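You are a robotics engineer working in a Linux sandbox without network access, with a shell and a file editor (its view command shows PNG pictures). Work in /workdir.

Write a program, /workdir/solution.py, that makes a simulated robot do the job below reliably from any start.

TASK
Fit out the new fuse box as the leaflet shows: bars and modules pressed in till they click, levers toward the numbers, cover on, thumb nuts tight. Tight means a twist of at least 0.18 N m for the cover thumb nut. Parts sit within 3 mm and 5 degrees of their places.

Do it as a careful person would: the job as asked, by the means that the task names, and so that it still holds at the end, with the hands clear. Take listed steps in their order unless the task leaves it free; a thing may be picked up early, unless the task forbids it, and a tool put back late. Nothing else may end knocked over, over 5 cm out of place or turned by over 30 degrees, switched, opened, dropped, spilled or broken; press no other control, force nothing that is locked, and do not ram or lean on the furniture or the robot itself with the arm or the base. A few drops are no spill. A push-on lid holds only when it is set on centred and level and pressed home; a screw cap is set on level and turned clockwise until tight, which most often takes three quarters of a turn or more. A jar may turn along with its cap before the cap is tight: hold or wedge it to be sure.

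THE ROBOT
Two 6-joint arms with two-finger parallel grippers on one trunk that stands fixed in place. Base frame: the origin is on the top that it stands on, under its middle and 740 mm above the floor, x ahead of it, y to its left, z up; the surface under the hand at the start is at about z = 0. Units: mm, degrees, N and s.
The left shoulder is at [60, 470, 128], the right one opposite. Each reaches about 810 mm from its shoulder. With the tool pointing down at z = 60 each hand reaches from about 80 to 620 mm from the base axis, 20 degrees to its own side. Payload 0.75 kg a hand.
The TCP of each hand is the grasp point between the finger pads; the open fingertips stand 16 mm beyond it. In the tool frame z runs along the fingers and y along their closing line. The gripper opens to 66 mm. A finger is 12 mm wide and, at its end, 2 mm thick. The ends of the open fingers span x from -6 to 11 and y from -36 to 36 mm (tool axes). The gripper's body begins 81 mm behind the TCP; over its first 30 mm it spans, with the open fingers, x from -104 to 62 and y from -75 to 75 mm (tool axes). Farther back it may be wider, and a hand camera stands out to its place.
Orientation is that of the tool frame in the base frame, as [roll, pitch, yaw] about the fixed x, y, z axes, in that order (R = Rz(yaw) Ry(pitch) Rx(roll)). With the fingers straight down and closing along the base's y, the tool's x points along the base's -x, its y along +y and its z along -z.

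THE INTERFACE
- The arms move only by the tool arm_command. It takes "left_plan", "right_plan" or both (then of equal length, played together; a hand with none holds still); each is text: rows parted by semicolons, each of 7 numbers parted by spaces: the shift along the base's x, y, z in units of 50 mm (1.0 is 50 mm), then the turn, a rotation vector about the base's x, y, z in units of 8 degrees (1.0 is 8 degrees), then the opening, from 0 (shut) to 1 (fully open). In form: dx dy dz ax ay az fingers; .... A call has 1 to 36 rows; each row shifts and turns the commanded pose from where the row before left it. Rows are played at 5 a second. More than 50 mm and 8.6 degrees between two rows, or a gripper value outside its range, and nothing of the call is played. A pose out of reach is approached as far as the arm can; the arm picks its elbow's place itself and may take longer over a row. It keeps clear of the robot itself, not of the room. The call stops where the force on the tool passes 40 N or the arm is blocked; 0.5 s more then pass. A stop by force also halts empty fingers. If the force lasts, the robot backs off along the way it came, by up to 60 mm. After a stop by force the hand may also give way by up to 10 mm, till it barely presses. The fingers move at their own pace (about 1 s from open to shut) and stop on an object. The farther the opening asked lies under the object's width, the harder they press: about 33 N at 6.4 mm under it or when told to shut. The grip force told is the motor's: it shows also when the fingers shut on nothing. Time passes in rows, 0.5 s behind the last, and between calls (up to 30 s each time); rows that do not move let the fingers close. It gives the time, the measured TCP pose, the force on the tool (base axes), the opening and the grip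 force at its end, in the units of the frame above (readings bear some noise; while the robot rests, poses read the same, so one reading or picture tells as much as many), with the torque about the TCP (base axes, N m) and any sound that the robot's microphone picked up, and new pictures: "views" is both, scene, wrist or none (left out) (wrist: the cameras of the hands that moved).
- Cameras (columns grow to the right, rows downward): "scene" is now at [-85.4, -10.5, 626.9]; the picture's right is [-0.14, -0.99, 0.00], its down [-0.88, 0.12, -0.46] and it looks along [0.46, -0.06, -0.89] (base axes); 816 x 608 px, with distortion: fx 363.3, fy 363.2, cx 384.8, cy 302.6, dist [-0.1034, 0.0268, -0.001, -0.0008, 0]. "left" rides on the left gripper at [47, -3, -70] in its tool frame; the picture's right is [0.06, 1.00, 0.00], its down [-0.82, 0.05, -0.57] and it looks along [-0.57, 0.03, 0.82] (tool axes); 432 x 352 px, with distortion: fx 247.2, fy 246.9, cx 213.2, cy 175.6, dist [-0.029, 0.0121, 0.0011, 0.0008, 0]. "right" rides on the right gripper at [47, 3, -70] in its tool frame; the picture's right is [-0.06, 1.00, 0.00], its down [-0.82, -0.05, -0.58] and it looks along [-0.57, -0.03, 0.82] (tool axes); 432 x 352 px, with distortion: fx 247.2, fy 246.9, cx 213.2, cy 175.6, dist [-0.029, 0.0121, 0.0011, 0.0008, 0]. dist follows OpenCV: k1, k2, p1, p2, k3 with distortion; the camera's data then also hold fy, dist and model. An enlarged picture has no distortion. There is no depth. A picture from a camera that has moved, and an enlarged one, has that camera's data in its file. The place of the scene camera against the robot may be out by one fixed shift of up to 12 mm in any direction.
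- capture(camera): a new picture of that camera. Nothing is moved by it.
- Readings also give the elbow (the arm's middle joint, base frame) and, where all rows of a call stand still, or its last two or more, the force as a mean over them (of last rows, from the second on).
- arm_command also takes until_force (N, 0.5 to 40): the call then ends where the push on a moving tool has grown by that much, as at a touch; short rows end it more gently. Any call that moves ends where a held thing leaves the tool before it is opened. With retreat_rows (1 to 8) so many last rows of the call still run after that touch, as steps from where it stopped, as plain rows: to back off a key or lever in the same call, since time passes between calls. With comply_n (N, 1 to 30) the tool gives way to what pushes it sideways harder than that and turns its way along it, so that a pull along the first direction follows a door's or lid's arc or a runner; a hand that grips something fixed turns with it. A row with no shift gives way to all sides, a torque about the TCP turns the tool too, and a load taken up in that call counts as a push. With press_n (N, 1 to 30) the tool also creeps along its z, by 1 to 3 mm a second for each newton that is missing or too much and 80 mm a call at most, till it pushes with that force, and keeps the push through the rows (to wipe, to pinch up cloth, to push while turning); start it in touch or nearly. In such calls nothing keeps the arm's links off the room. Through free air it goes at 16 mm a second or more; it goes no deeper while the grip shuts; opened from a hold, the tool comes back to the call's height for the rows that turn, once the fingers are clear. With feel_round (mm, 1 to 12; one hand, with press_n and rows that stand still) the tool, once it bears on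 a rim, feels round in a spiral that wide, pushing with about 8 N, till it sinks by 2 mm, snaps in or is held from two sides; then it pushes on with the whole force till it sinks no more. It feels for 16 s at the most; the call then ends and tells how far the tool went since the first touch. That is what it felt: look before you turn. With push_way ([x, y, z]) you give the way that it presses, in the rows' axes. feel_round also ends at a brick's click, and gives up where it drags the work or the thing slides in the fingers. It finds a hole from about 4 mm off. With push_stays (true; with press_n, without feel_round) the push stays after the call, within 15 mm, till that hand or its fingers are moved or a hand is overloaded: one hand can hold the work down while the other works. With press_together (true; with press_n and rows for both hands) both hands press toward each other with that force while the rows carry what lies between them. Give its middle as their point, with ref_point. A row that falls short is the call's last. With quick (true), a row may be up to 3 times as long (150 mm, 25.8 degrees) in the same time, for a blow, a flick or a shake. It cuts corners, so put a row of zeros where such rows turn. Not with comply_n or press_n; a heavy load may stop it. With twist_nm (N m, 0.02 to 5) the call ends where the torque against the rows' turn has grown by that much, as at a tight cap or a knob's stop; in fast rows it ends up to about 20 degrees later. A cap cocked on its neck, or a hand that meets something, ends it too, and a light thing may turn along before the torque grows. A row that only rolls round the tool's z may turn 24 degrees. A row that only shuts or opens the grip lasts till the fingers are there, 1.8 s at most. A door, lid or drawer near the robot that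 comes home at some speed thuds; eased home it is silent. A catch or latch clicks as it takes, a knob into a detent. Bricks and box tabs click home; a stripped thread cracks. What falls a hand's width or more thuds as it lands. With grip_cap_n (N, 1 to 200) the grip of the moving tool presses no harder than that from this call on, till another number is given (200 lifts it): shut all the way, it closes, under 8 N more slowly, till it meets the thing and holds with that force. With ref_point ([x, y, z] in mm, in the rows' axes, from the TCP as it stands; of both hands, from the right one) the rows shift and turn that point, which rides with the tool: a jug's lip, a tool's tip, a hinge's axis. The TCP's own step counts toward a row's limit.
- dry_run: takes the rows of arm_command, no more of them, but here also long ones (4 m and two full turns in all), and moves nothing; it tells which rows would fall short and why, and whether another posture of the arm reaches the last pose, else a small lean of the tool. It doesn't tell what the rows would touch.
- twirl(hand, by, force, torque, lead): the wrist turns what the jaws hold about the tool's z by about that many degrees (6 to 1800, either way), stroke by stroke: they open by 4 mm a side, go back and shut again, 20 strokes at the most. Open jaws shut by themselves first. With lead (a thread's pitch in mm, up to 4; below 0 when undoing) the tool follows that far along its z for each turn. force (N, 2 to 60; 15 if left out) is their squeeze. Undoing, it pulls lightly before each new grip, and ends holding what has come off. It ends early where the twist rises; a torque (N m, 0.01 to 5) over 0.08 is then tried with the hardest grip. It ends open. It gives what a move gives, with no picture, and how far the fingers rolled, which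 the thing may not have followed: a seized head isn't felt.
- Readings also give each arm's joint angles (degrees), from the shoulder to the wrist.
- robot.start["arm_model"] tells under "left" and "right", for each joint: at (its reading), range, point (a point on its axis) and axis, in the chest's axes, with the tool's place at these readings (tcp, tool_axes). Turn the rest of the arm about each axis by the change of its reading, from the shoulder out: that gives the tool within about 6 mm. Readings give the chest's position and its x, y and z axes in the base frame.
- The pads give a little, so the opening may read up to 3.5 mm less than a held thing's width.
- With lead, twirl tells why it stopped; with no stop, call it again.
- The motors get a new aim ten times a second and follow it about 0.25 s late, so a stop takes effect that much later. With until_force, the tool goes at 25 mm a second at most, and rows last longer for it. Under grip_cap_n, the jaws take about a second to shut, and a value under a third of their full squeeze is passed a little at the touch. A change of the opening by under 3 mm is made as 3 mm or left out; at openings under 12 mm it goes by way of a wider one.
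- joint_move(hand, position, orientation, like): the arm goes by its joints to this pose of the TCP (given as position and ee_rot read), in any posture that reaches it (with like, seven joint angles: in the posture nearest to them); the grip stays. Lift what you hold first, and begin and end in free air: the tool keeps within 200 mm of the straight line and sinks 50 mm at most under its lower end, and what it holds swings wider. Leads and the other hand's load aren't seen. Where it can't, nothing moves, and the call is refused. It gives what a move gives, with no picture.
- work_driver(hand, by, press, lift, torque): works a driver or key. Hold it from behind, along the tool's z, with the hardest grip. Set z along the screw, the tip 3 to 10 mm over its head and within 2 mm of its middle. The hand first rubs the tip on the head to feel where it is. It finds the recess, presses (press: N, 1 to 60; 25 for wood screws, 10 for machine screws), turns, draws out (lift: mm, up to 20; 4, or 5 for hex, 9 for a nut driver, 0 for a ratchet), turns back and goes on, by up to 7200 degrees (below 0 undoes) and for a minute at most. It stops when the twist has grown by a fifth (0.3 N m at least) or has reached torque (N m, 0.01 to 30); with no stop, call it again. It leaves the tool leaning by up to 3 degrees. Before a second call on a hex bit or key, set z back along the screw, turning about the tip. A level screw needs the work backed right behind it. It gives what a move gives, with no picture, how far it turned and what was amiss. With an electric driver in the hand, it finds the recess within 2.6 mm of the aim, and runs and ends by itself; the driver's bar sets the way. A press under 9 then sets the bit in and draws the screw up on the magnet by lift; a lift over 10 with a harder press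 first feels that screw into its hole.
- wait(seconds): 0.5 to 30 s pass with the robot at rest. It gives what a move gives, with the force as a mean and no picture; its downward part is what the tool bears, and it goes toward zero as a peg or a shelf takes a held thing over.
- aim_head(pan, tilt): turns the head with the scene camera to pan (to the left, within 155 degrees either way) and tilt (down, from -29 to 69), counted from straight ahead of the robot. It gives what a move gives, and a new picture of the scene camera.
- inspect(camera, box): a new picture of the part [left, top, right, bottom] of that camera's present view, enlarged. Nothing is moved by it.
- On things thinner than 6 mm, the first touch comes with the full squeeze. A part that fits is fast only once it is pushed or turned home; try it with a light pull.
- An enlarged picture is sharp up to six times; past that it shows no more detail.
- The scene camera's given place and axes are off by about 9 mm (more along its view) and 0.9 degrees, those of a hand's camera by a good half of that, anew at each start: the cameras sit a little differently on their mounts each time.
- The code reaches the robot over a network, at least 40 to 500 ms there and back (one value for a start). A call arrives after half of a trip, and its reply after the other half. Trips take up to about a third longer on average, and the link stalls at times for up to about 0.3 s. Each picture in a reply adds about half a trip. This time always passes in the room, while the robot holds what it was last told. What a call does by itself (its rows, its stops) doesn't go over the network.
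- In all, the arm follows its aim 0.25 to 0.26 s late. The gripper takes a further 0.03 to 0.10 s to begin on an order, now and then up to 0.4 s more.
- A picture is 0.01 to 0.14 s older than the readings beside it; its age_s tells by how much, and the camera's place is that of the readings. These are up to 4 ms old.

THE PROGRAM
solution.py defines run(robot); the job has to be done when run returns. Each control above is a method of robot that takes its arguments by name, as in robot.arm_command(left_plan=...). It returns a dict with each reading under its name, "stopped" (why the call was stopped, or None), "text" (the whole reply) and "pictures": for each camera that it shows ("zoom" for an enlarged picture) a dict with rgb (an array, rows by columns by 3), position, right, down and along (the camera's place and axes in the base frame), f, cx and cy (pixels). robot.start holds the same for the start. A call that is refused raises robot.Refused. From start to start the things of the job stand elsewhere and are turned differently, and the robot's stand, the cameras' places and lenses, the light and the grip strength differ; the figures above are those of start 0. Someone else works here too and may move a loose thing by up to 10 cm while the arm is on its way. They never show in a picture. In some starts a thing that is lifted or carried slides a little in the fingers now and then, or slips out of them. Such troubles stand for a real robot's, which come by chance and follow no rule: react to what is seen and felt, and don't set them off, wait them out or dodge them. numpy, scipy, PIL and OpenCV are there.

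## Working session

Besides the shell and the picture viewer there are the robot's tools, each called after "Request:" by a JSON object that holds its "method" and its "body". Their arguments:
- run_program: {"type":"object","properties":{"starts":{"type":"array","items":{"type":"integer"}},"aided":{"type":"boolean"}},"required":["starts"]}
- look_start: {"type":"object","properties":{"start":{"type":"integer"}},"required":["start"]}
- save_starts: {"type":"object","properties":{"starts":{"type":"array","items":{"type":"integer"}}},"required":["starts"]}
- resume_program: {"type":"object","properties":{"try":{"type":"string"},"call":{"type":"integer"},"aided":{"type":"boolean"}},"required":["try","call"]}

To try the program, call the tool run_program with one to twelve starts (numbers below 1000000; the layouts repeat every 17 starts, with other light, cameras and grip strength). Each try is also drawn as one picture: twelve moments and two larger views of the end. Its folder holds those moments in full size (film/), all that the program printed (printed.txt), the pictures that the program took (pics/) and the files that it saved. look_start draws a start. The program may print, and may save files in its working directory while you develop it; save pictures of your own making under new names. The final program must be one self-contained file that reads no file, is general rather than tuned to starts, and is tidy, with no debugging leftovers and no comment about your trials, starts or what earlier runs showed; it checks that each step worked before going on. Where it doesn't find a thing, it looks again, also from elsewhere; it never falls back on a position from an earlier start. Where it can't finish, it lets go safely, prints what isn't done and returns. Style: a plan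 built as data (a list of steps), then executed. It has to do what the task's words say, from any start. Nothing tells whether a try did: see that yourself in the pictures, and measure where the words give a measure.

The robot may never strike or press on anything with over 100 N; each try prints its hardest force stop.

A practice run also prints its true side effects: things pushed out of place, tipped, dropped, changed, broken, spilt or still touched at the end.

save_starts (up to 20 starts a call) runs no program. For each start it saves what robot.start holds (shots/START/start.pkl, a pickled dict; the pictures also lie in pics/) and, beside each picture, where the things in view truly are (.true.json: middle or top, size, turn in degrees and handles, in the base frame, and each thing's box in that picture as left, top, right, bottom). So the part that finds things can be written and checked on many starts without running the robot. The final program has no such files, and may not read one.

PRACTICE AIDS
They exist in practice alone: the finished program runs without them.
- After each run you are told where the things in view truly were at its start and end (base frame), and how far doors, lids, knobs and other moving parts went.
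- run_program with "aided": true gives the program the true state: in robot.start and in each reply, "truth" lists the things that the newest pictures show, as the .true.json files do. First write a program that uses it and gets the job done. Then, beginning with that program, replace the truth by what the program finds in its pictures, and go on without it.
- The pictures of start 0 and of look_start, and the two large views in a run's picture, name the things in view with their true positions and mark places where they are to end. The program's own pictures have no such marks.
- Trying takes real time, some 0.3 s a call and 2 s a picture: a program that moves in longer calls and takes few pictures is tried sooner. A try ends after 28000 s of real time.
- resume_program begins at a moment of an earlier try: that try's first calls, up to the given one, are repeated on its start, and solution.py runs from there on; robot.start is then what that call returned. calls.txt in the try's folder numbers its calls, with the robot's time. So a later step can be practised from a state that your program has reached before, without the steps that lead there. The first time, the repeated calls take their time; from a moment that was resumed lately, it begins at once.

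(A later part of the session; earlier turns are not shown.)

Request:
{"method": "run_program", "body": {"starts": [52,54,55,57], "aided": true}}

```text
start 52: the program ran to its end; ended at 324 s after 275 calls; force stops 0; side effects: unit neutral is still touched; picture: runs/028_start52/film.png
truly, at the start (base frame, mm): fuse box base middle [285.0, -239.0, 42.0], turned -87.0 degrees; fuse box cover middle [171.0, 57.0, 31.0], turned -80.0 degrees; neutral terminal bar middle [390.0, 12.0, 7.0], turned 21.0 degrees; earth terminal bar middle [411.0, 165.0, 7.0], turned 23.0 degrees; main switch middle [550.0, -630.0, 18.0], turned -101.0 degrees; earth leakage switch middle [369.0, -541.0, 37.0], turned -91.0 degrees; circuit breaker middle [263.0, -518.0, 37.0], turned -105.0 degrees; circuit breaker middle [273.0, -428.0, 37.0], turned -77.0 degrees; circuit breaker middle [353.0, -664.0, 37.0], turned -109.0 degrees; circuit breaker middle [265.0, -475.0, 37.0], turned -90.0 degrees; circuit breaker middle [190.0, -605.0, 37.0], turned -64.0 degrees; blank module middle [422.0, -347.0, 9.0], turned 5.0 degrees; cover thumb nut middle [353.0, -433.0, 9.0], turned -174.0 degrees; cover thumb nut middle [427.0, -468.0, 9.0], turned -31.0 degrees; wing nut middle [380.0, 400.0, 11.0], turned -78.0 degrees; wing nut middle [440.0, 370.0, 11.0], turned -70.0 degrees
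truly, at the end (base frame, mm): fuse box base middle [285.0, -239.0, 42.0], turned -87.0 degrees; fuse box cover middle [171.0, 57.0, 31.0], turned -80.0 degrees; neutral terminal bar middle [418.0, -539.0, 393.0], turned -42.0 degrees; earth terminal bar middle [411.0, 165.0, 7.0], turned 23.0 degrees; main switch middle [550.0, -630.0, 18.0], turned -101.0 degrees; earth leakage switch middle [369.0, -541.0, 37.0], turned -91.0 degrees; circuit breaker middle [263.0, -518.0, 37.0], turned -105.0 degrees; circuit breaker middle [273.0, -428.0, 37.0], turned -77.0 degrees; circuit breaker middle [353.0, -664.0, 37.0], turned -109.0 degrees; circuit breaker middle [265.0, -475.0, 37.0], turned -90.0 degrees; circuit breaker middle [190.0, -605.0, 37.0], turned -64.0 degrees; blank module middle [422.0, -347.0, 9.0], turned 5.0 degrees; cover thumb nut middle [353.0, -433.0, 9.0], turned -174.0 degrees; cover thumb nut middle [427.0, -468.0, 9.0], turned -31.0 degrees; pulley bracket leaflet middle [589.0, 600.0, 133.0], turned -90.0 degrees; keeper bar middle [350.0, 600.0, 18.0], turned -90.0 degrees
job.py", line 351, in carry_out
    raise reason
  File "/workdir/src/i_job.py", line 347, in carry_out
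    return self.install(step)
           ~~~~~~~~~~~~^^^^^^
  File "/workdir/src/i_job.py", line 318, in install
    arm, seat = self.fetch(step)
                ~~~~~~~~~~^^^^^^
  File "/workdir/src/i_job.py", line 183, in fetch
    raise Trouble("it is not found")
lib.Trouble: it is not found

start 54: the program ran to its end; ended at 1026 s after 830 calls; force stops 0; side effects: none; picture: runs/028_start54/film.png
truly, at the start (base frame, mm): fuse box base middle [208.0, -95.0, 42.0], turned 93.0 degrees; fuse box cover middle [211.0, 232.0, 31.0], turned 102.0 degrees; neutral terminal bar middle [411.0, 156.0, 7.0], turned -94.0 degrees; earth terminal bar middle [463.0, 266.0, 7.0], turned -16.0 degrees; main switch middle [381.0, -98.0, 18.0], turned 3.0 degrees; earth leakage switch middle [381.0, -512.0, 18.0], turned -30.0 degrees; circuit breaker middle [282.0, -365.0, 37.0], turned -96.0 degrees; circuit breaker middle [281.0, -270.0, 37.0], turned -83.0 degrees; circuit breaker middle [220.0, -469.0, 37.0], turned -82.0 degrees; circuit breaker middle [178.0, -289.0, 37.0], turned -92.0 degrees; circuit breaker middle [318.0, -420.0, 37.0], turned -72.0 degrees; blank module middle [479.0, -384.0, 9.0], turned 23.0 degrees; cover thumb nut middle [360.0, -294.0, 9.0], turned -137.0 degrees; cover thumb nut middle [370.0, 65.0, 9.0], turned 123.0 degrees; fuse box leaflet middle [584.0, -64.0, 133.0], turned -91.0 degrees; stripped gear middle [220.0, -610.0, 10.0], turned -90.0 degrees
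truly, at the end (base frame, mm): fuse box base middle [208.0, -95.0, 42.0], turned 93.0 degrees; fuse box cover middle [211.0, 232.0, 31.0], turned 102.0 degrees; neutral terminal bar middle [148.0, -144.0, 48.0], turned -87.0 degrees; earth terminal bar middle [144.0, -52.0, 48.0], turned -87.0 degrees; main switch middle [211.0, -168.0, 61.0], turned 92.0 degrees; earth leakage switch middle [209.0, -132.0, 61.0], turned 92.0 degrees; circuit breaker middle [208.0, -105.0, 61.0], turned 92.0 degrees; circuit breaker middle [207.0, -87.0, 61.0], turned 93.0 degrees; circuit breaker middle [206.0, -69.0, 61.0], turned 92.0 degrees; circuit breaker middle [206.0, -51.0, 61.0], turned 92.0 degrees; circuit breaker middle [205.0, -34.0, 61.0], turned 92.0 degrees; blank module middle [204.0, -15.0, 58.0], turned 92.0 degrees; cover thumb nut middle [360.0, -294.0, 9.0], turned -137.0 degrees; cover thumb nut middle [370.0, 65.0, 9.0], turned 123.0 degrees; flanged bush middle [315.0, 423.0, 11.0], turned 0.0 degrees; flanged bush middle [255.0, 431.0, 11.0], turned 0.0 degrees
           ~~~~~~~~~~^^^^^^
  File "/workdir/src/i_job.py", line 187, in fetch
    self.pick(step, leg.arm, leg.grip)
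    ~~~~~~~~~^^^^^^^^^^^^^^^^^^^^^^^^^
  File "/workdir/src/i_job.py", line 137, in pick
    T = self.sight_loose(arm, step, T, doubt)
  File "/workdir/src/i_job.py", line 111, in sight_loose
    raise Trouble("it is not where it was seen")
lib.Trouble: it is not where it was seen

start 55: the program ran to its end; ended at 727 s after 466 calls; force stops 0; side effects: unit earth is still touched; picture: runs/028_start55/film.png
truly, at the start (base frame, mm): fuse box base middle [253.0, -214.0, 42.0], turned -86.0 degrees; fuse box cover middle [215.0, 108.0, 31.0], turned -99.0 degrees; neutral terminal bar middle [522.0, 136.0, 7.0], turned 110.0 degrees; earth terminal bar middle [402.0, 98.0, 7.0], turned 84.0 degrees; main switch middle [361.0, -425.0, 37.0], turned -93.0 degrees; earth leakage switch middle [404.0, -602.0, 18.0], turned 88.0 degrees; circuit breaker middle [367.0, -520.0, 37.0], turned -80.0 degrees; circuit breaker middle [216.0, -399.0, 37.0], turned -101.0 degrees; circuit breaker middle [275.0, -634.0, 37.0], turned -105.0 degrees; circuit breaker middle [266.0, -511.0, 37.0], turned -80.0 degrees; circuit breaker middle [163.0, -568.0, 37.0], turned -57.0 degrees; blank module middle [474.0, -482.0, 9.0], turned -16.0 degrees; cover thumb nut middle [390.0, 16.0, 9.0], turned 57.0 degrees; cover thumb nut middle [415.0, -124.0, 9.0], turned -88.0 degrees; wing nut middle [380.0, 400.0, 11.0], turned -78.0 degrees; wing nut middle [440.0, 370.0, 11.0], turned -70.0 degrees
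truly, at the end (base frame, mm): fuse box base middle [253.0, -214.0, 42.0], turned -86.0 degrees; fuse box cover middle [215.0, 108.0, 31.0], turned -99.0 degrees; neutral terminal bar middle [312.0, -164.0, 48.0], turned 94.0 degrees; earth terminal bar middle [431.0, -533.0, 392.0], turned -40.0 degrees; main switch middle [361.0, -425.0, 37.0], turned -93.0 degrees; earth leakage switch middle [404.0, -602.0, 18.0], turned 88.0 degrees; circuit breaker middle [367.0, -520.0, 37.0], turned -80.0 degrees; circuit breaker middle [216.0, -399.0, 37.0], turned -101.0 degrees; circuit breaker middle [275.0, -634.0, 37.0], turned -105.0 degrees; circuit breaker middle [266.0, -511.0, 37.0], turned -80.0 degrees; circuit breaker middle [163.0, -568.0, 37.0], turned -57.0 degrees; blank module middle [474.0, -482.0, 9.0], turned -16.0 degrees; cover thumb nut middle [390.0, 16.0, 9.0], turned 57.0 degrees; cover thumb nut middle [415.0, -124.0, 9.0], turned -88.0 degrees; pulley bracket leaflet middle [589.0, 600.0, 133.0], turned -90.0 degrees; keeper bar middle [350.0, 600.0, 18.0], turned -90.0 degrees
job.py", line 351, in carry_out
    raise reason
  File "/workdir/src/i_job.py", line 347, in carry_out
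    return self.install(step)
           ~~~~~~~~~~~~^^^^^^
  File "/workdir/src/i_job.py", line 318, in install
    arm, seat = self.fetch(step)
                ~~~~~~~~~~^^^^^^
  File "/workdir/src/i_job.py", line 183, in fetch
    raise Trouble("it is not found")
lib.Trouble: it is not found

start 57: the program ran to its end; ended at 1481 s after 1060 calls; force stops 3, the hardest at 50 N; side effects: none; picture: runs/028_start57/film.png
truly, at the start (base frame, mm): fuse box base middle [231.0, -258.0, 42.0], turned 94.0 degrees; fuse box cover middle [180.0, 66.0, 31.0], turned -179.0 degrees; neutral terminal bar middle [367.0, -31.0, 7.0], turned -8.0 degrees; earth terminal bar middle [375.0, 88.0, 7.0], turned 144.0 degrees; main switch middle [401.0, -629.0, 18.0], turned -1.0 degrees; earth leakage switch middle [386.0, -514.0, 18.0], turned -167.0 degrees; circuit breaker middle [267.0, -520.0, 37.0], turned -89.0 degrees; circuit breaker middle [239.0, -437.0, 37.0], turned -92.0 degrees; circuit breaker middle [154.0, -647.0, 37.0], turned -79.0 degrees; circuit breaker middle [281.0, -476.0, 37.0], turned -90.0 degrees; circuit breaker middle [208.0, -553.0, 37.0], turned -90.0 degrees; blank module middle [257.0, -634.0, 9.0], turned 70.0 degrees; cover thumb nut middle [135.0, -67.0, 9.0], turned 24.0 degrees; cover thumb nut middle [392.0, -410.0, 9.0], turned -122.0 degrees; wing nut middle [380.0, 400.0, 11.0], turned -78.0 degrees; wing nut middle [440.0, 370.0, 11.0], turned -70.0 degrees
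truly, at the end (base frame, mm): fuse box base middle [230.0, -258.0, 42.0], turned 94.0 degrees; fuse box cover middle [230.0, -259.0, 62.0], turned 94.0 degrees; main switch middle [235.0, -330.0, 61.0], turned 95.0 degrees; earth leakage switch middle [233.0, -294.0, 61.0], turned 94.0 degrees; circuit breaker middle [230.0, -268.0, 62.0], turned 94.0 degrees; circuit breaker middle [229.0, -250.0, 61.0], turned 94.0 degrees; circuit breaker middle [228.0, -231.0, 61.0], turned 95.0 degrees; circuit breaker middle [227.0, -214.0, 61.0], turned 94.0 degrees; circuit breaker middle [226.0, -196.0, 61.0], turned 94.0 degrees; blank module middle [224.0, -178.0, 57.0], turned 94.0 degrees; cover thumb nut middle [283.0, -156.0, 83.0], turned -146.0 degrees; cover thumb nut middle [297.0, -352.0, 83.0], turned 54.0 degrees; pulley bracket leaflet middle [589.0, 600.0, 133.0], turned -90.0 degrees; keeper bar middle [350.0, 600.0, 18.0], turned -90.0 degrees; wooden bar rest middle [350.0, 600.0, 7.0], turned -90.0 degrees; wing nut middle [380.0, 400.0, 11.0], turned -78.0 degrees
DONE cpu 158 real 2323
```

```bash
cd /workdir && cat src/f_planning.py src/g_table.py src/h_calibration.py
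```

```text
# ---------------------------------------------------------------------------
# Room to move in
# ---------------------------------------------------------------------------

CELL, MAP_LOW, MAP_SHAPE = 2.5, np.array([-350.0, -1200.0]), (470, 960)
LEVELS = np.r_[0:100:3, 102:320:12, 700]
LEVEL_AT = np.searchsorted(LEVELS, np.arange(701), side="right") - 1
FIXTURES = [(Shape([rod("steel", 0, 0, 52, 0, 40), block("steel", -150, 28, -28, 28, 0, 700)]), np.eye(4)),
            *((Shape([rod("dark", 0, 0, 112, 0, 22), rod("dark", 0, 0, 68, 0, 180)]), shift(*place[:2])) for place in SHOULDERS.values())]


def cells_of(points):
    return np.clip((points[..., :2] - MAP_LOW) / CELL + 0.5, 0, np.array(MAP_SHAPE) - 1).astype(np.int32)


def relief(things):
    """The height of the things over each cell of the table."""
    heights = np.zeros(MAP_SHAPE, np.float32)
    for shape, T in things:
        for vertices, _ in shape.pieces:
            points = apply(T, vertices)
            cells = cells_of(points)
            low, high = cells.min(0), cells.max(0) + 1
            patch = np.zeros(high - low, np.float32)
            cv2.fillConvexPoly(patch, cv2.convexHull((cells - low)[:, ::-1].copy()), float(points[:, 2].max()))
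            heights[low[0]:high[0], low[1]:high[1]] = np.maximum(heights[low[0]:high[0], low[1]:high[1]], patch)
    return heights


class Room:
    """Tells how far points are from all that stands on the table; everything counts as reaching down to it."""

    def __init__(self, heights):
        self.distances = np.zeros((len(LEVELS), *MAP_SHAPE), np.uint8)
        below = np.full(MAP_SHAPE, 200.0, np.float32)
        for index, level in enumerate(LEVELS):
            beside = np.minimum(cv2.distanceTransform(np.uint8(heights <= level), cv2.DIST_L2, 3), 100) * CELL
            below = np.minimum(np.clip(beside - CELL / 2, 0, 200), below + 1.5 * (level - LEVELS[max(index - 1, 0)]))
            self.distances[index] = below

    def round(self, poses, points):
        """For each pose, the least distance of the points that ride with it, and the height of the lowest."""
        points = apply(np.float32(poses), points).astype(np.float32)
        cells, levels = cells_of(points), LEVEL_AT[np.clip(points[..., 2], 0, 700).astype(np.int32)]
        return self.distances[levels, cells[..., 0], cells[..., 1]].min(-1).astype(float), points[..., 2].min(-1)

    def for_hand(self, tools, opening):
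        """The room round the fingers, and round the gripper's body."""
        round_fingers, lowest_finger = self.round(tools, finger_cloud(opening))
        round_body, lowest = self.round(tools, GRIPPER_BODY.cloud)
        return np.where(lowest_finger > 0.5, round_fingers, 0), np.minimum(round_body, 1.5 * lowest)

    def for_forearm(self, shoulder, q):
        return self.round(joint_frames(shoulder, q)[3], np.outer(np.arange(0, 301, 30), (0, 0, 1)))[0] - 38


@lru_cache(maxsize=None)
def finger_cloud(opening):
    return Shape(finger_pieces(opening, whole=True), 7).cloud


def passage(arm, room, end):
    """Joint angles for a way to `end` that keeps the hand and its load clear of everything."""
    def clearance(path):
        tools = tool_pose(arm.shoulder, path)
        rooms = [*room.for_hand(tools, max(round(arm.width), round(arm.opening))), room.for_forearm(arm.shoulder, path)]
        if arm.load:
            rooms += room.round(tools @ arm.load.in_hand, arm.load.shape.cloud)
        return np.minimum(np.min(rooms, 0), 3 * joint_margin(path) + 24)

    def tucked(q, share):
        return q + share * (np.r_[q[0], TUCKED[1:5], q[5]] - q)

    start, shares = arm.joints, (0, 0.2, 0.4, 0.7, 1, 1.3)
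    ways = [[start, tucked(start, a), tucked(end, b), end] for a, b in sorted(itertools.product(shares, shares), key=sum)]
    for _ in range(120):
        first, last = tucked(start, RANDOM.uniform(0, 1.2)), tucked(end, RANDOM.uniform(0, 1.2))
        between = tucked(start + RANDOM.uniform(0, 1, 6) * (end - start), 1) + RANDOM.normal(0, 1, 6) * (10, 15, 15, 10, 10, 40)
        ways.append([start, first, between, last, end])
    at_ends, best = clearance(np.array([start, end])), (-np.inf, None)
    for corners in ways:
        path = joint_steps(arm.shoulder, corners, 12.0, 4.0)
        count = np.arange(len(path))
        wanted = np.minimum(28, np.minimum(at_ends[0] + 2 * count, at_ends[1] + 2 * count[::-1]) - 3)
        best = max(best, ((clearance(path) - wanted).min(), corners), key=lambda way: way[0])
        if best[0] >= 0:
            break
    if best[0] < -18:
        raise Trouble(f"there is no free way for the {arm.hand} arm")
    return joint_steps(arm.shoulder, best[1])


# ---------------------------------------------------------------------------
# Routes: how a part gets to its seat, by way of other places on the table where one grip won't do
# ---------------------------------------------------------------------------

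LEG_COST = 12.0


@dataclass
class Leg:
    """One arm takes the part with one grip and brings it to a pose."""
    arm: Arm
    grip: Grip
    to: np.ndarray
    final: bool
    cost: float


def shortfall(value, least, ample):
    """A cost that rises from 0 to 1 as the value sinks from ample to least, and has no end below that."""
    return np.where(value < least, np.inf, np.clip((ample - value) / (ample - least), 0, 1) ** 2)


def grip_costs(arm, grip, poses, room, lift, at_seat=False):
    """How awkward it is for an arm to have this grip on a part at each of the poses."""
    tools = poses @ grip.T
    q = joints_for(arm.shoulder, tools)
    margin = np.minimum(joint_margin(q), joint_margin(joints_for(arm.shoulder, raised(tools, lift))) + 2)
    costs = np.where(tools[:, 2, 2] < -0.3, 3 * shortfall(margin, 3, 16), np.inf)
    fine = np.isfinite(costs)
    if fine.any():
        round_fingers, round_body = room.for_hand(tools[fine], grip.opening)
        costs[fine] += 8 * shortfall(np.minimum(round_body, room.for_forearm(arm.shoulder, q[fine])), 6, 36)
        costs[fine] += (wrist_reach(q[fine]) / 560) ** 4 + (tools[fine, 2, 2] + 1) * 3
        if not at_seat:
            costs[fine] += 6 * shortfall(round_fingers, 2, 14) + grip.pick_cost
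    return costs


def resting_places(kind, room, count=450):
    """Free poses on the table, and the cost of their lack of room."""
    places = RANDOM.uniform((70, -640, 0), (560, 640, 0), (8 * count, 3))
    rests = kind.rests[RANDOM.integers(len(kind.rests), size=len(places)) * (RANDOM.random(len(places)) < 0.75)]
    poses = pose(places) @ turn(2, RANDOM.uniform(0, 360, len(places))) @ rests
    costs = 3 * shortfall(room.round(poses, kind.shape.cloud)[0], 10, 35)
    chosen = np.argsort(costs + RANDOM.uniform(0, 3, len(costs)))[:min(count, np.isfinite(costs).sum())]
    return poses[chosen], costs[chosen]


def route(arms, step, start, seat, room, failed):
    """The first leg of the best way for a part to its seat, from the pose `start` or else from the hand that holds it.

    `failed` lists grips to be shunned."""
    kind, holds = step.kind, list(itertools.product(arms, step.kind.grips))
    if start is None:
        arm = next(arm for arm in arms if arm.load)
        start, at_start = arm.tool @ arm.load.in_hand, np.r_[np.full(len(holds), np.inf), 0]
        grip = replace(arm.load.grip, T=inverse(arm.load.in_hand))
        holds.append((arm, replace(grip, seat_cost=np.inf) if arm.load.askew else grip))
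    else:
        at_start = np.array([grip_costs(arm, grip, start[None], room, 45)[0] + 4 * failed.count(grip) for arm, grip in holds])
    seats = seat @ turn(2, np.array(kind.symmetries, float))
    at_seats = np.array([grip_costs(arm, grip, seats, room, step.fastening.over, True) + grip.seat_cost for arm, grip in holds])
    at_seats = np.max([np.roll(at_seats, count, 1) for count in range(1 + step.fastening.stroke * len(seats) // 360)], 0)
    costs, ends = at_seats, seats
    if (at_start + at_seats.min(1)).min() > LEG_COST:
        places, cramped = resting_places(kind, room)
        at_places = np.array([grip_costs(arm, grip, places, room, 70) for arm, grip in holds])
        onward = at_seats.min(1)
        for _ in range(4):
            from_place = (at_places + LEG_COST + onward[:, None]).min(0) + cramped
            onward = np.minimum(onward, (at_places + from_place).min(1, initial=np.inf))
        costs, ends = np.hstack([at_seats, at_places + from_place]), np.vstack([seats, places])
    total = at_start[:, None] + costs + size(ends[:, :3, 3] - start[:3, 3]) / 400
    hold, end = np.unravel_index(total.argmin(), total.shape)
    if not np.isfinite(total[hold, end]):
        raise Trouble("no grip brings it toward its seat")
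    return Leg(*holds[hold], ends[end], end < len(seats), total[hold, end])


# ---------------------------------------------------------------------------
# What lies where, as the head's camera sees it
# ---------------------------------------------------------------------------

PARKED = np.array([12.0, -35.0, 113.0, 0.0, 35.0, 0.0])
ROUGHLY_ON_TABLE, ON_TABLE = spreads(10, 10, 9, 1.1, 1.1, 3), spreads(6, 6, 2, 0.7, 0.7, 4)
LINKS = {0: Shape([block("dark", -32, 32, -52, 52, -60, 28)]),
         1: Shape([block("dark", -22, 22, -24, 24, 0, 300), block("dark", -35, 100, -62, 62, 250, 345)]),
         3: Shape([block("dark", -40, 40, -45, 45, 0, 330)]), 6: Shape(GRIPPER_BODY.pieces + finger_pieces(66, 4, True))}
POLE = Shape([rod("steel", 0, 0, 56, 0, 20), loft("steel", (-30, 30, -30, 30, 0), (-140, -80, -28, 28, 400))])
ARM_FOOT = Shape([rod("dark", 0, 0, 114, 0, 20), rod("dark", 0, 0, 70, 0, 80), block("dark", -220, 0, -75, 75, 0, 50)])


def park(arms, room=None):
    """Folds the arms up and back, out of the head's sight. Without a map they draw straight back first."""
    for arm in arms:
        start = arm.joints
        parked = np.r_[PARKED[0] * arm.side, PARKED[1:5], np.clip(start[5], -100, 100)]
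        if np.abs(start - parked)[:5].max() > 8:
            back = np.r_[start[0], -25, 95, 0, 75, start[5]]
            arm.follow(passage(arm, room, parked) if room else joint_steps(arm.shoulder, [start, back, parked]), 0)


class Table:
    """The poses of the base, the leaflets and the loose parts, and the heights of all else."""

    def __init__(self, robot, arms):
        self.robot, self.arms = robot, arms
        self.correction = np.eye(4)
        self.base, self.leaflets, self.loose, self.seated = None, [], {}, []
        self.clutter = np.zeros(MAP_SHAPE, np.float32)
        self.view, (self.pan, self.tilt) = None, robot.start["head pan, tilt"]
        self.pans = (self.pan, 42.0, -42.0)

    @property
    def box(self):
        """The base with the parts that are seated on it, as one shape."""
        return assembly(tuple(self.seated))

    def things(self, without=None):
        found = [(self.box, self.base)] * (self.base is not None)
        return found + [(step.kind.shape, T) for step, T in self.loose.items() if step is not without]

    def scenery(self):
        """The leaflets and the robot itself."""
        found = [(LEAFLET.shape, T) for T in self.leaflets] + [(POLE, np.eye(4))]
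        for arm in self.arms:
            frames = joint_frames(arm.shoulder, arm.joints)
            found += [(ARM_FOOT, shift(*arm.shoulder[:2]))] + [(shape, frames[index]) for index, shape in LINKS.items()]
        return found

    def room(self, without=None):
        things = self.things(without) + FIXTURES + [(LEAFLET_STEPS, T) for T in self.leaflets]
        return Room(np.maximum(self.clutter, relief(things)))

    def look(self, points=None):
        """The whole view of the head's camera, or an enlarged one round some points."""
        lens = self.robot.start["pictures"]["scene"]
        corner = np.array(lens["rgb"].shape[1::-1], float)
        low, high = np.zeros(2), corner
        if points is not None:
            flat = (self.view.project(points) - self.view.centre) / self.view.f
            radial = np.minimum(np.sum(flat ** 2, 1, keepdims=True), 2.0)
            pixels = flat * (1 + lens["dist"][0] * radial + lens["dist"][1] * radial ** 2) * lens["f"] + (lens["cx"], lens["cy"])
            extent = corner * np.clip(((np.ptp(pixels, axis=0) + 24) / corner).max(), 1 / 5, 1)
            low = np.clip((pixels.min(0) + pixels.max(0) - extent) / 2, 0, corner - extent)
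            high = low + extent
        picture = self.robot.inspect(camera="scene", box=[int(value) for value in (*low, *high)])["pictures"]["zoom"]
        return View(picture, camera_pose(picture) @ self.correction)

    def find(self, kind, without=None, hint=None, effort=1):
        """The fit of a thing that is not yet accounted for, or None. A hint is tried before searching."""
        taken = self.things(without) + self.scenery()
        occupied, views = relief(taken[:len(self.things(without)) + len(self.leaflets)]) > 0, []

        def tried(T):
            middle = apply(T, kind.shape.middle)
            if occupied[tuple(cells_of(middle))]:
                return 0.0, None
            if not any(size(middle - seen) < 20 for seen, _ in views):
                views.append((middle, self.look(apply(T, kind.shape.vertices))))
            return judged(min(views, key=lambda entry: size(entry[0] - middle))[1], kind, T, taken)

        def rank(entry):
            """Between poses that look the same, the hint's holds, or else the first way of lying."""
            score, fit = entry
            if fit and hint is not None and size(difference(fit.T, hint)[3:]) < 30:
                return score + 0.06
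            return score - 0.04 * (bool(fit) and fit.T[2, 0] < -0.5)

        score, fit = (0.0, None) if hint is None else tried(hint)
        if score < GOOD_MATCH:
            score, fit = max([(score, fit), *map(tried, search(self.view, kind, taken, effort))], key=rank)
        if fit:
            score, fit = max([(score, fit), *map(tried, kind.lookalikes(fit.T))], key=rank)
        note("find", kind.colour, round(score, 2), effort)
        return fit if score > (GOOD_MATCH if effort == 1 else FAIR_MATCH) else None

    def find_parts(self, steps):
        """Looks for the parts of these steps: the plainest first, since each one found explains some of the picture."""
        steps = sorted(steps, key=lambda step: (step.kind is not COVER, step.kind.colour in ("white", "dark"), step.kind is NUT))
        hints = {step: self.loose.pop(step, None) for step in steps}
        for effort in (1, 2, 3):
            for step in steps:
                fit = None if step in self.loose else self.find(step.kind, hint=hints[step], effort=effort)
                if fit:
                    self.loose[step] = step.kind.levelled(fit.T)

    def follow_base(self):
        """Finds the base anew if it is no longer where it was."""
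        tallest = max([step.kind for step in self.seated] or [BASE], key=lambda kind: kind.shape.high[2])
        kind, before, self.base = replace(BASE, shape=self.box, colour=tallest.colour), self.base, None
        fit = self.find(kind, hint=before, effort=2)
        self.base = before if fit is None or size(difference(fit.T, before)) < 3 else BASE.levelled(fit.T)
        note("follow", fit is not None, difference(self.base, before))

    def face(self, pan):
        """Turns the head, unless it looks that way, and takes a new picture."""
        if abs(pan - self.pan) > 1:
            self.robot.aim_head(pan=pan, tilt=self.tilt)
        self.pan = pan
        self.view = self.look()

    def find_leaflets(self):
        """Adds the leaflets in view that stand within reach."""
        for _ in range(3):
            taken = self.things() + self.scenery()
            found = [T for T in search(self.view, LEAFLET, taken, 2)
                     if T[0, 3] < TABLE_HIGH[0] and all(abs(T[1, 3] - other[1, 3]) > 410 for other in self.leaflets)]
            if not found or resemblance(self.view, LEAFLET.shape, found[0][None], np.float32(~self.view.silhouette(taken)), 1.5) < 0.24:
                break
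            prior = spreads(8, 8, 1, 0.3, 0.3, 2)
            fits = [sight(self.view, LEAFLET.shape, T, prior, taken) for T in found[:3] if size(T[:3, 3] - found[0][:3, 3]) < 40]
            self.leaflets.append(LEAFLET.levelled(max(fits, key=lambda fit: fit.quality).T))

    def map_clutter(self, views):
        """Whatever else hides the table may reach as high over each cell as it does in the pictures."""
        points = np.dstack([MAP_LOW + CELL * np.moveaxis(np.indices(MAP_SHAPE), 0, -1), np.zeros(MAP_SHAPE)])
        self.clutter, seen, levels = np.zeros(MAP_SHAPE, np.float32), points[..., 0] < 0, np.arange(0, 270, 5)
        for view in views:
            wooden = (view.likeness(0) > 0.3) & (view.tone[..., 0] - view.tone[..., 2] > 0.19)
            other = np.uint8((view.ground == 0) & ~wooden & ~view.silhouette(self.things() + self.scenery(), 5))
            other = cv2.morphologyEx(cv2.morphologyEx(other, cv2.MORPH_OPEN, np.ones((2, 2))), cv2.MORPH_CLOSE, np.ones((7, 7)))
            other = np.float32(cv2.dilate(other, np.ones((3, 3))))
            fresh = view.shows(view.project(points), 12) & ~seen
            cells = np.argwhere(fresh & (sample(other, view.project(points)) > 0.5))
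            for part in np.array_split(cells, 1 + len(cells) // 10000) if len(cells) else ():
                columns = view.project(points[tuple(part.T)][:, None] + np.outer(levels, (0, 0, 1)))
                covered = (sample(other, columns) > 0.5) | ~view.shows(columns, 0)
                self.clutter[tuple(part.T)] = 8 + 5 * np.cumprod(covered, 1).sum(1)
            seen |= fresh
        self.clutter[~seen] = 100


FAIR_MATCH, GOOD_MATCH = 0.3, 0.36


def judged(view, kind, T, others):
    """Fits a thing near T; gives a score for its edges and colours, and the fit."""
    others = [(shape, P) for shape, P in others if in_line(view, shape, P, kind.shape, T)]
    fit = sight(view, kind.shape, T, *((ROUGHLY_ON_TABLE, others, 4) if kind.shape.span > 320 else (ON_TABLE, others, 1)))
    return fit.quality * np.sqrt(max(colour_match(view, kind.shape, fit.T, others), 0.0)), fit


def in_line(view, shape, T, other, P):
    """Whether two things could overlap in a view."""
    a, b = view.project(apply(T, shape.vertices)), view.project(apply(P, other.vertices))
    return bool(np.all(a.min(0) < b.max(0) + 10) and np.all(b.min(0) < a.max(0) + 10))


@lru_cache(maxsize=None)
def assembly(steps):
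    return Shape(BASE.shape.pieces + [(apply(step.seat, vertices), colour)
                                      for step in steps for vertices, colour in step.kind.shape.pieces], 2.5)


# ---------------------------------------------------------------------------
# Calibration: the errors of the joints' readings and of the cameras' places, from views of the base and the fingers
# ---------------------------------------------------------------------------

HEAD_ERRORS = (9, 9, 12, 0.9, 0.9, 0.9)
ARM_ERRORS = (0.8, 0.8, 0.8, 2.5, 2.0, 4.0, 4, 4, 4, 0.6, 0.6, 0.6, 1.5, 1.5, 1.5)


class Sighting:
    """The pose of a thing in a camera's frame. `stated` is the head camera's stated pose, or the joints' readings."""

    def __init__(self, fit, arm=None, stated=None):
        self.arm, self.stated, self.T = arm, stated, inverse(fit.view.T) @ fit.T
        axes = np.kron(np.eye(2), fit.view.T[:3, :3])
        spread = np.linalg.inv(axes.T @ fit.information @ axes + spreads(50, 50, 50, 10, 10, 10))
        spread += swayed(np.zeros(3), self.T, evenly(0.4, 0.15)) + np.diag([0.04] * 3 + [0.02] * 3)
        self.weights = np.linalg.inv(np.linalg.cholesky(spread))


class Calibration:
    def __init__(self, table, base_fit):
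        self.table, self.base = table, BASE.levelled(base_fit.T)
        self.sightings = [Sighting(base_fit, stated=base_fit.view.T @ inverse(table.correction))]
        self.errors = np.r_[50, 50, 10, HEAD_ERRORS, ARM_ERRORS, ARM_ERRORS]
        self.values = np.zeros(len(self.errors))

    def adopt(self, values):
        self.table.base, self.table.correction = self.base @ shift(*values[:2]) @ turn(2, values[2]), from_vector(values[3:9])
        for arm, own in zip(self.table.arms, values[9:].reshape(2, -1)):
            arm.offsets, arm.mount, arm.shoulder = own[:6], moved(arm.read_mount, own[6:12]), SHOULDERS[arm.hand] + own[12:]

    def misfits(self, values):
        self.adopt(values)
        misfits = []
        for seen in self.sightings:
            if seen.arm is None:
                expected = inverse(seen.stated @ self.table.correction) @ self.table.base
            elif seen.stated is None:
                expected = inverse(seen.arm.mount)
            else:
                expected = inverse(tool_pose(seen.arm.shoulder, seen.stated + seen.arm.offsets) @ seen.arm.mount) @ self.table.base
            misfit = seen.weights @ difference(expected, seen.T)
            misfits.append(misfit / (1 + misfit @ misfit / 30) ** 0.35)
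        return np.concatenate([values / self.errors, *misfits])

    def solve(self):
        self.values = least_squares(self.misfits, self.values, x_scale=self.errors, max_nfev=15, ftol=1e-3).x
        self.adopt(self.values)

    def viewpoints(self, arm, room, count):
        """Postures from which the hand's camera sees the base, as unlike each other as can be."""
        distance = RANDOM.uniform(220, 560, 4000)
        bearing, slant, roll = RANDOM.uniform((0, 0, 0), (360, 52, 360), (len(distance), 3)).T
        aside = turn(0, RANDOM.uniform(-18, 0, len(distance))) @ turn(1, RANDOM.uniform(-8, 8, len(distance)))
        cameras = raised(self.table.base, 30) @ turn(2, bearing) @ turn(1, slant) @ shift(z=distance) @ DOWN @ turn(2, roll) @ aside
        tools = cameras @ inverse(arm.mount)
        q = joints_for(arm.shoulder, tools)
        good = np.flatnonzero((joint_margin(q) > 10) & (tools[:, 2, 2] < -0.4) & (wrist_reach(q) > 150))
        good = good[np.minimum(np.min(room.for_hand(tools[good], 66), 0), room.for_forearm(arm.shoulder, q[good])) > 40]
        good = good[np.argsort(distance[good])[:max(60, len(good) // 3)]]
        chosen, scaled = [0], q[good] / (25, 25, 25, 25, 20, 70)
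        while len(chosen) < min(count, len(good)):
            chosen.append(size(scaled[:, None] - scaled[chosen]).min(1).argmax())
        return sorted(q[good[chosen]], key=lambda joints: joints[5]) if len(good) else []

    def measure(self, arm, room):
        seen = 0
        for posture, opening in zip(self.viewpoints(arm, room, 8), itertools.cycle((66, 40, 20))):
            arm.opening = opening
            arm.follow(passage(arm, room, posture), 3)
            view, read = arm.look()
            tool, width = view.T @ inverse(arm.mount), round(arm.width * 2) / 2
            doubt = swayed(view.eye, self.table.base, evenly(8, 3.5) if seen < 2 else evenly(3, 1.2)) + np.diag([9, 9, 9, 1, 1, 1])
            base = sight(view, BASE.shape, self.table.base, np.linalg.inv(doubt), [(fingers(width), tool)], 4 if seen < 2 else 2)
            tips = sight(view, Shape(finger_pieces(width), 0.7), tool, np.linalg.inv(swayed(view.eye, tool, evenly(4, 0.6))))
            note("calibration", round(base.quality, 2), round(tips.quality, 2), difference(base.T, self.table.base), view=view,
                 draw=[(BASE.shape, base.T), (Shape(finger_pieces(width), 0.7), tips.T)])
            if tips.quality > 0.4:
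                self.sightings.append(Sighting(tips, arm))
            if base.quality > 0.3:
                self.sightings.append(Sighting(base, arm, read))
                seen += 1
            self.solve()
        if seen < 3:
            raise Trouble(f"the {arm.hand} hand's camera does not find the base")
```

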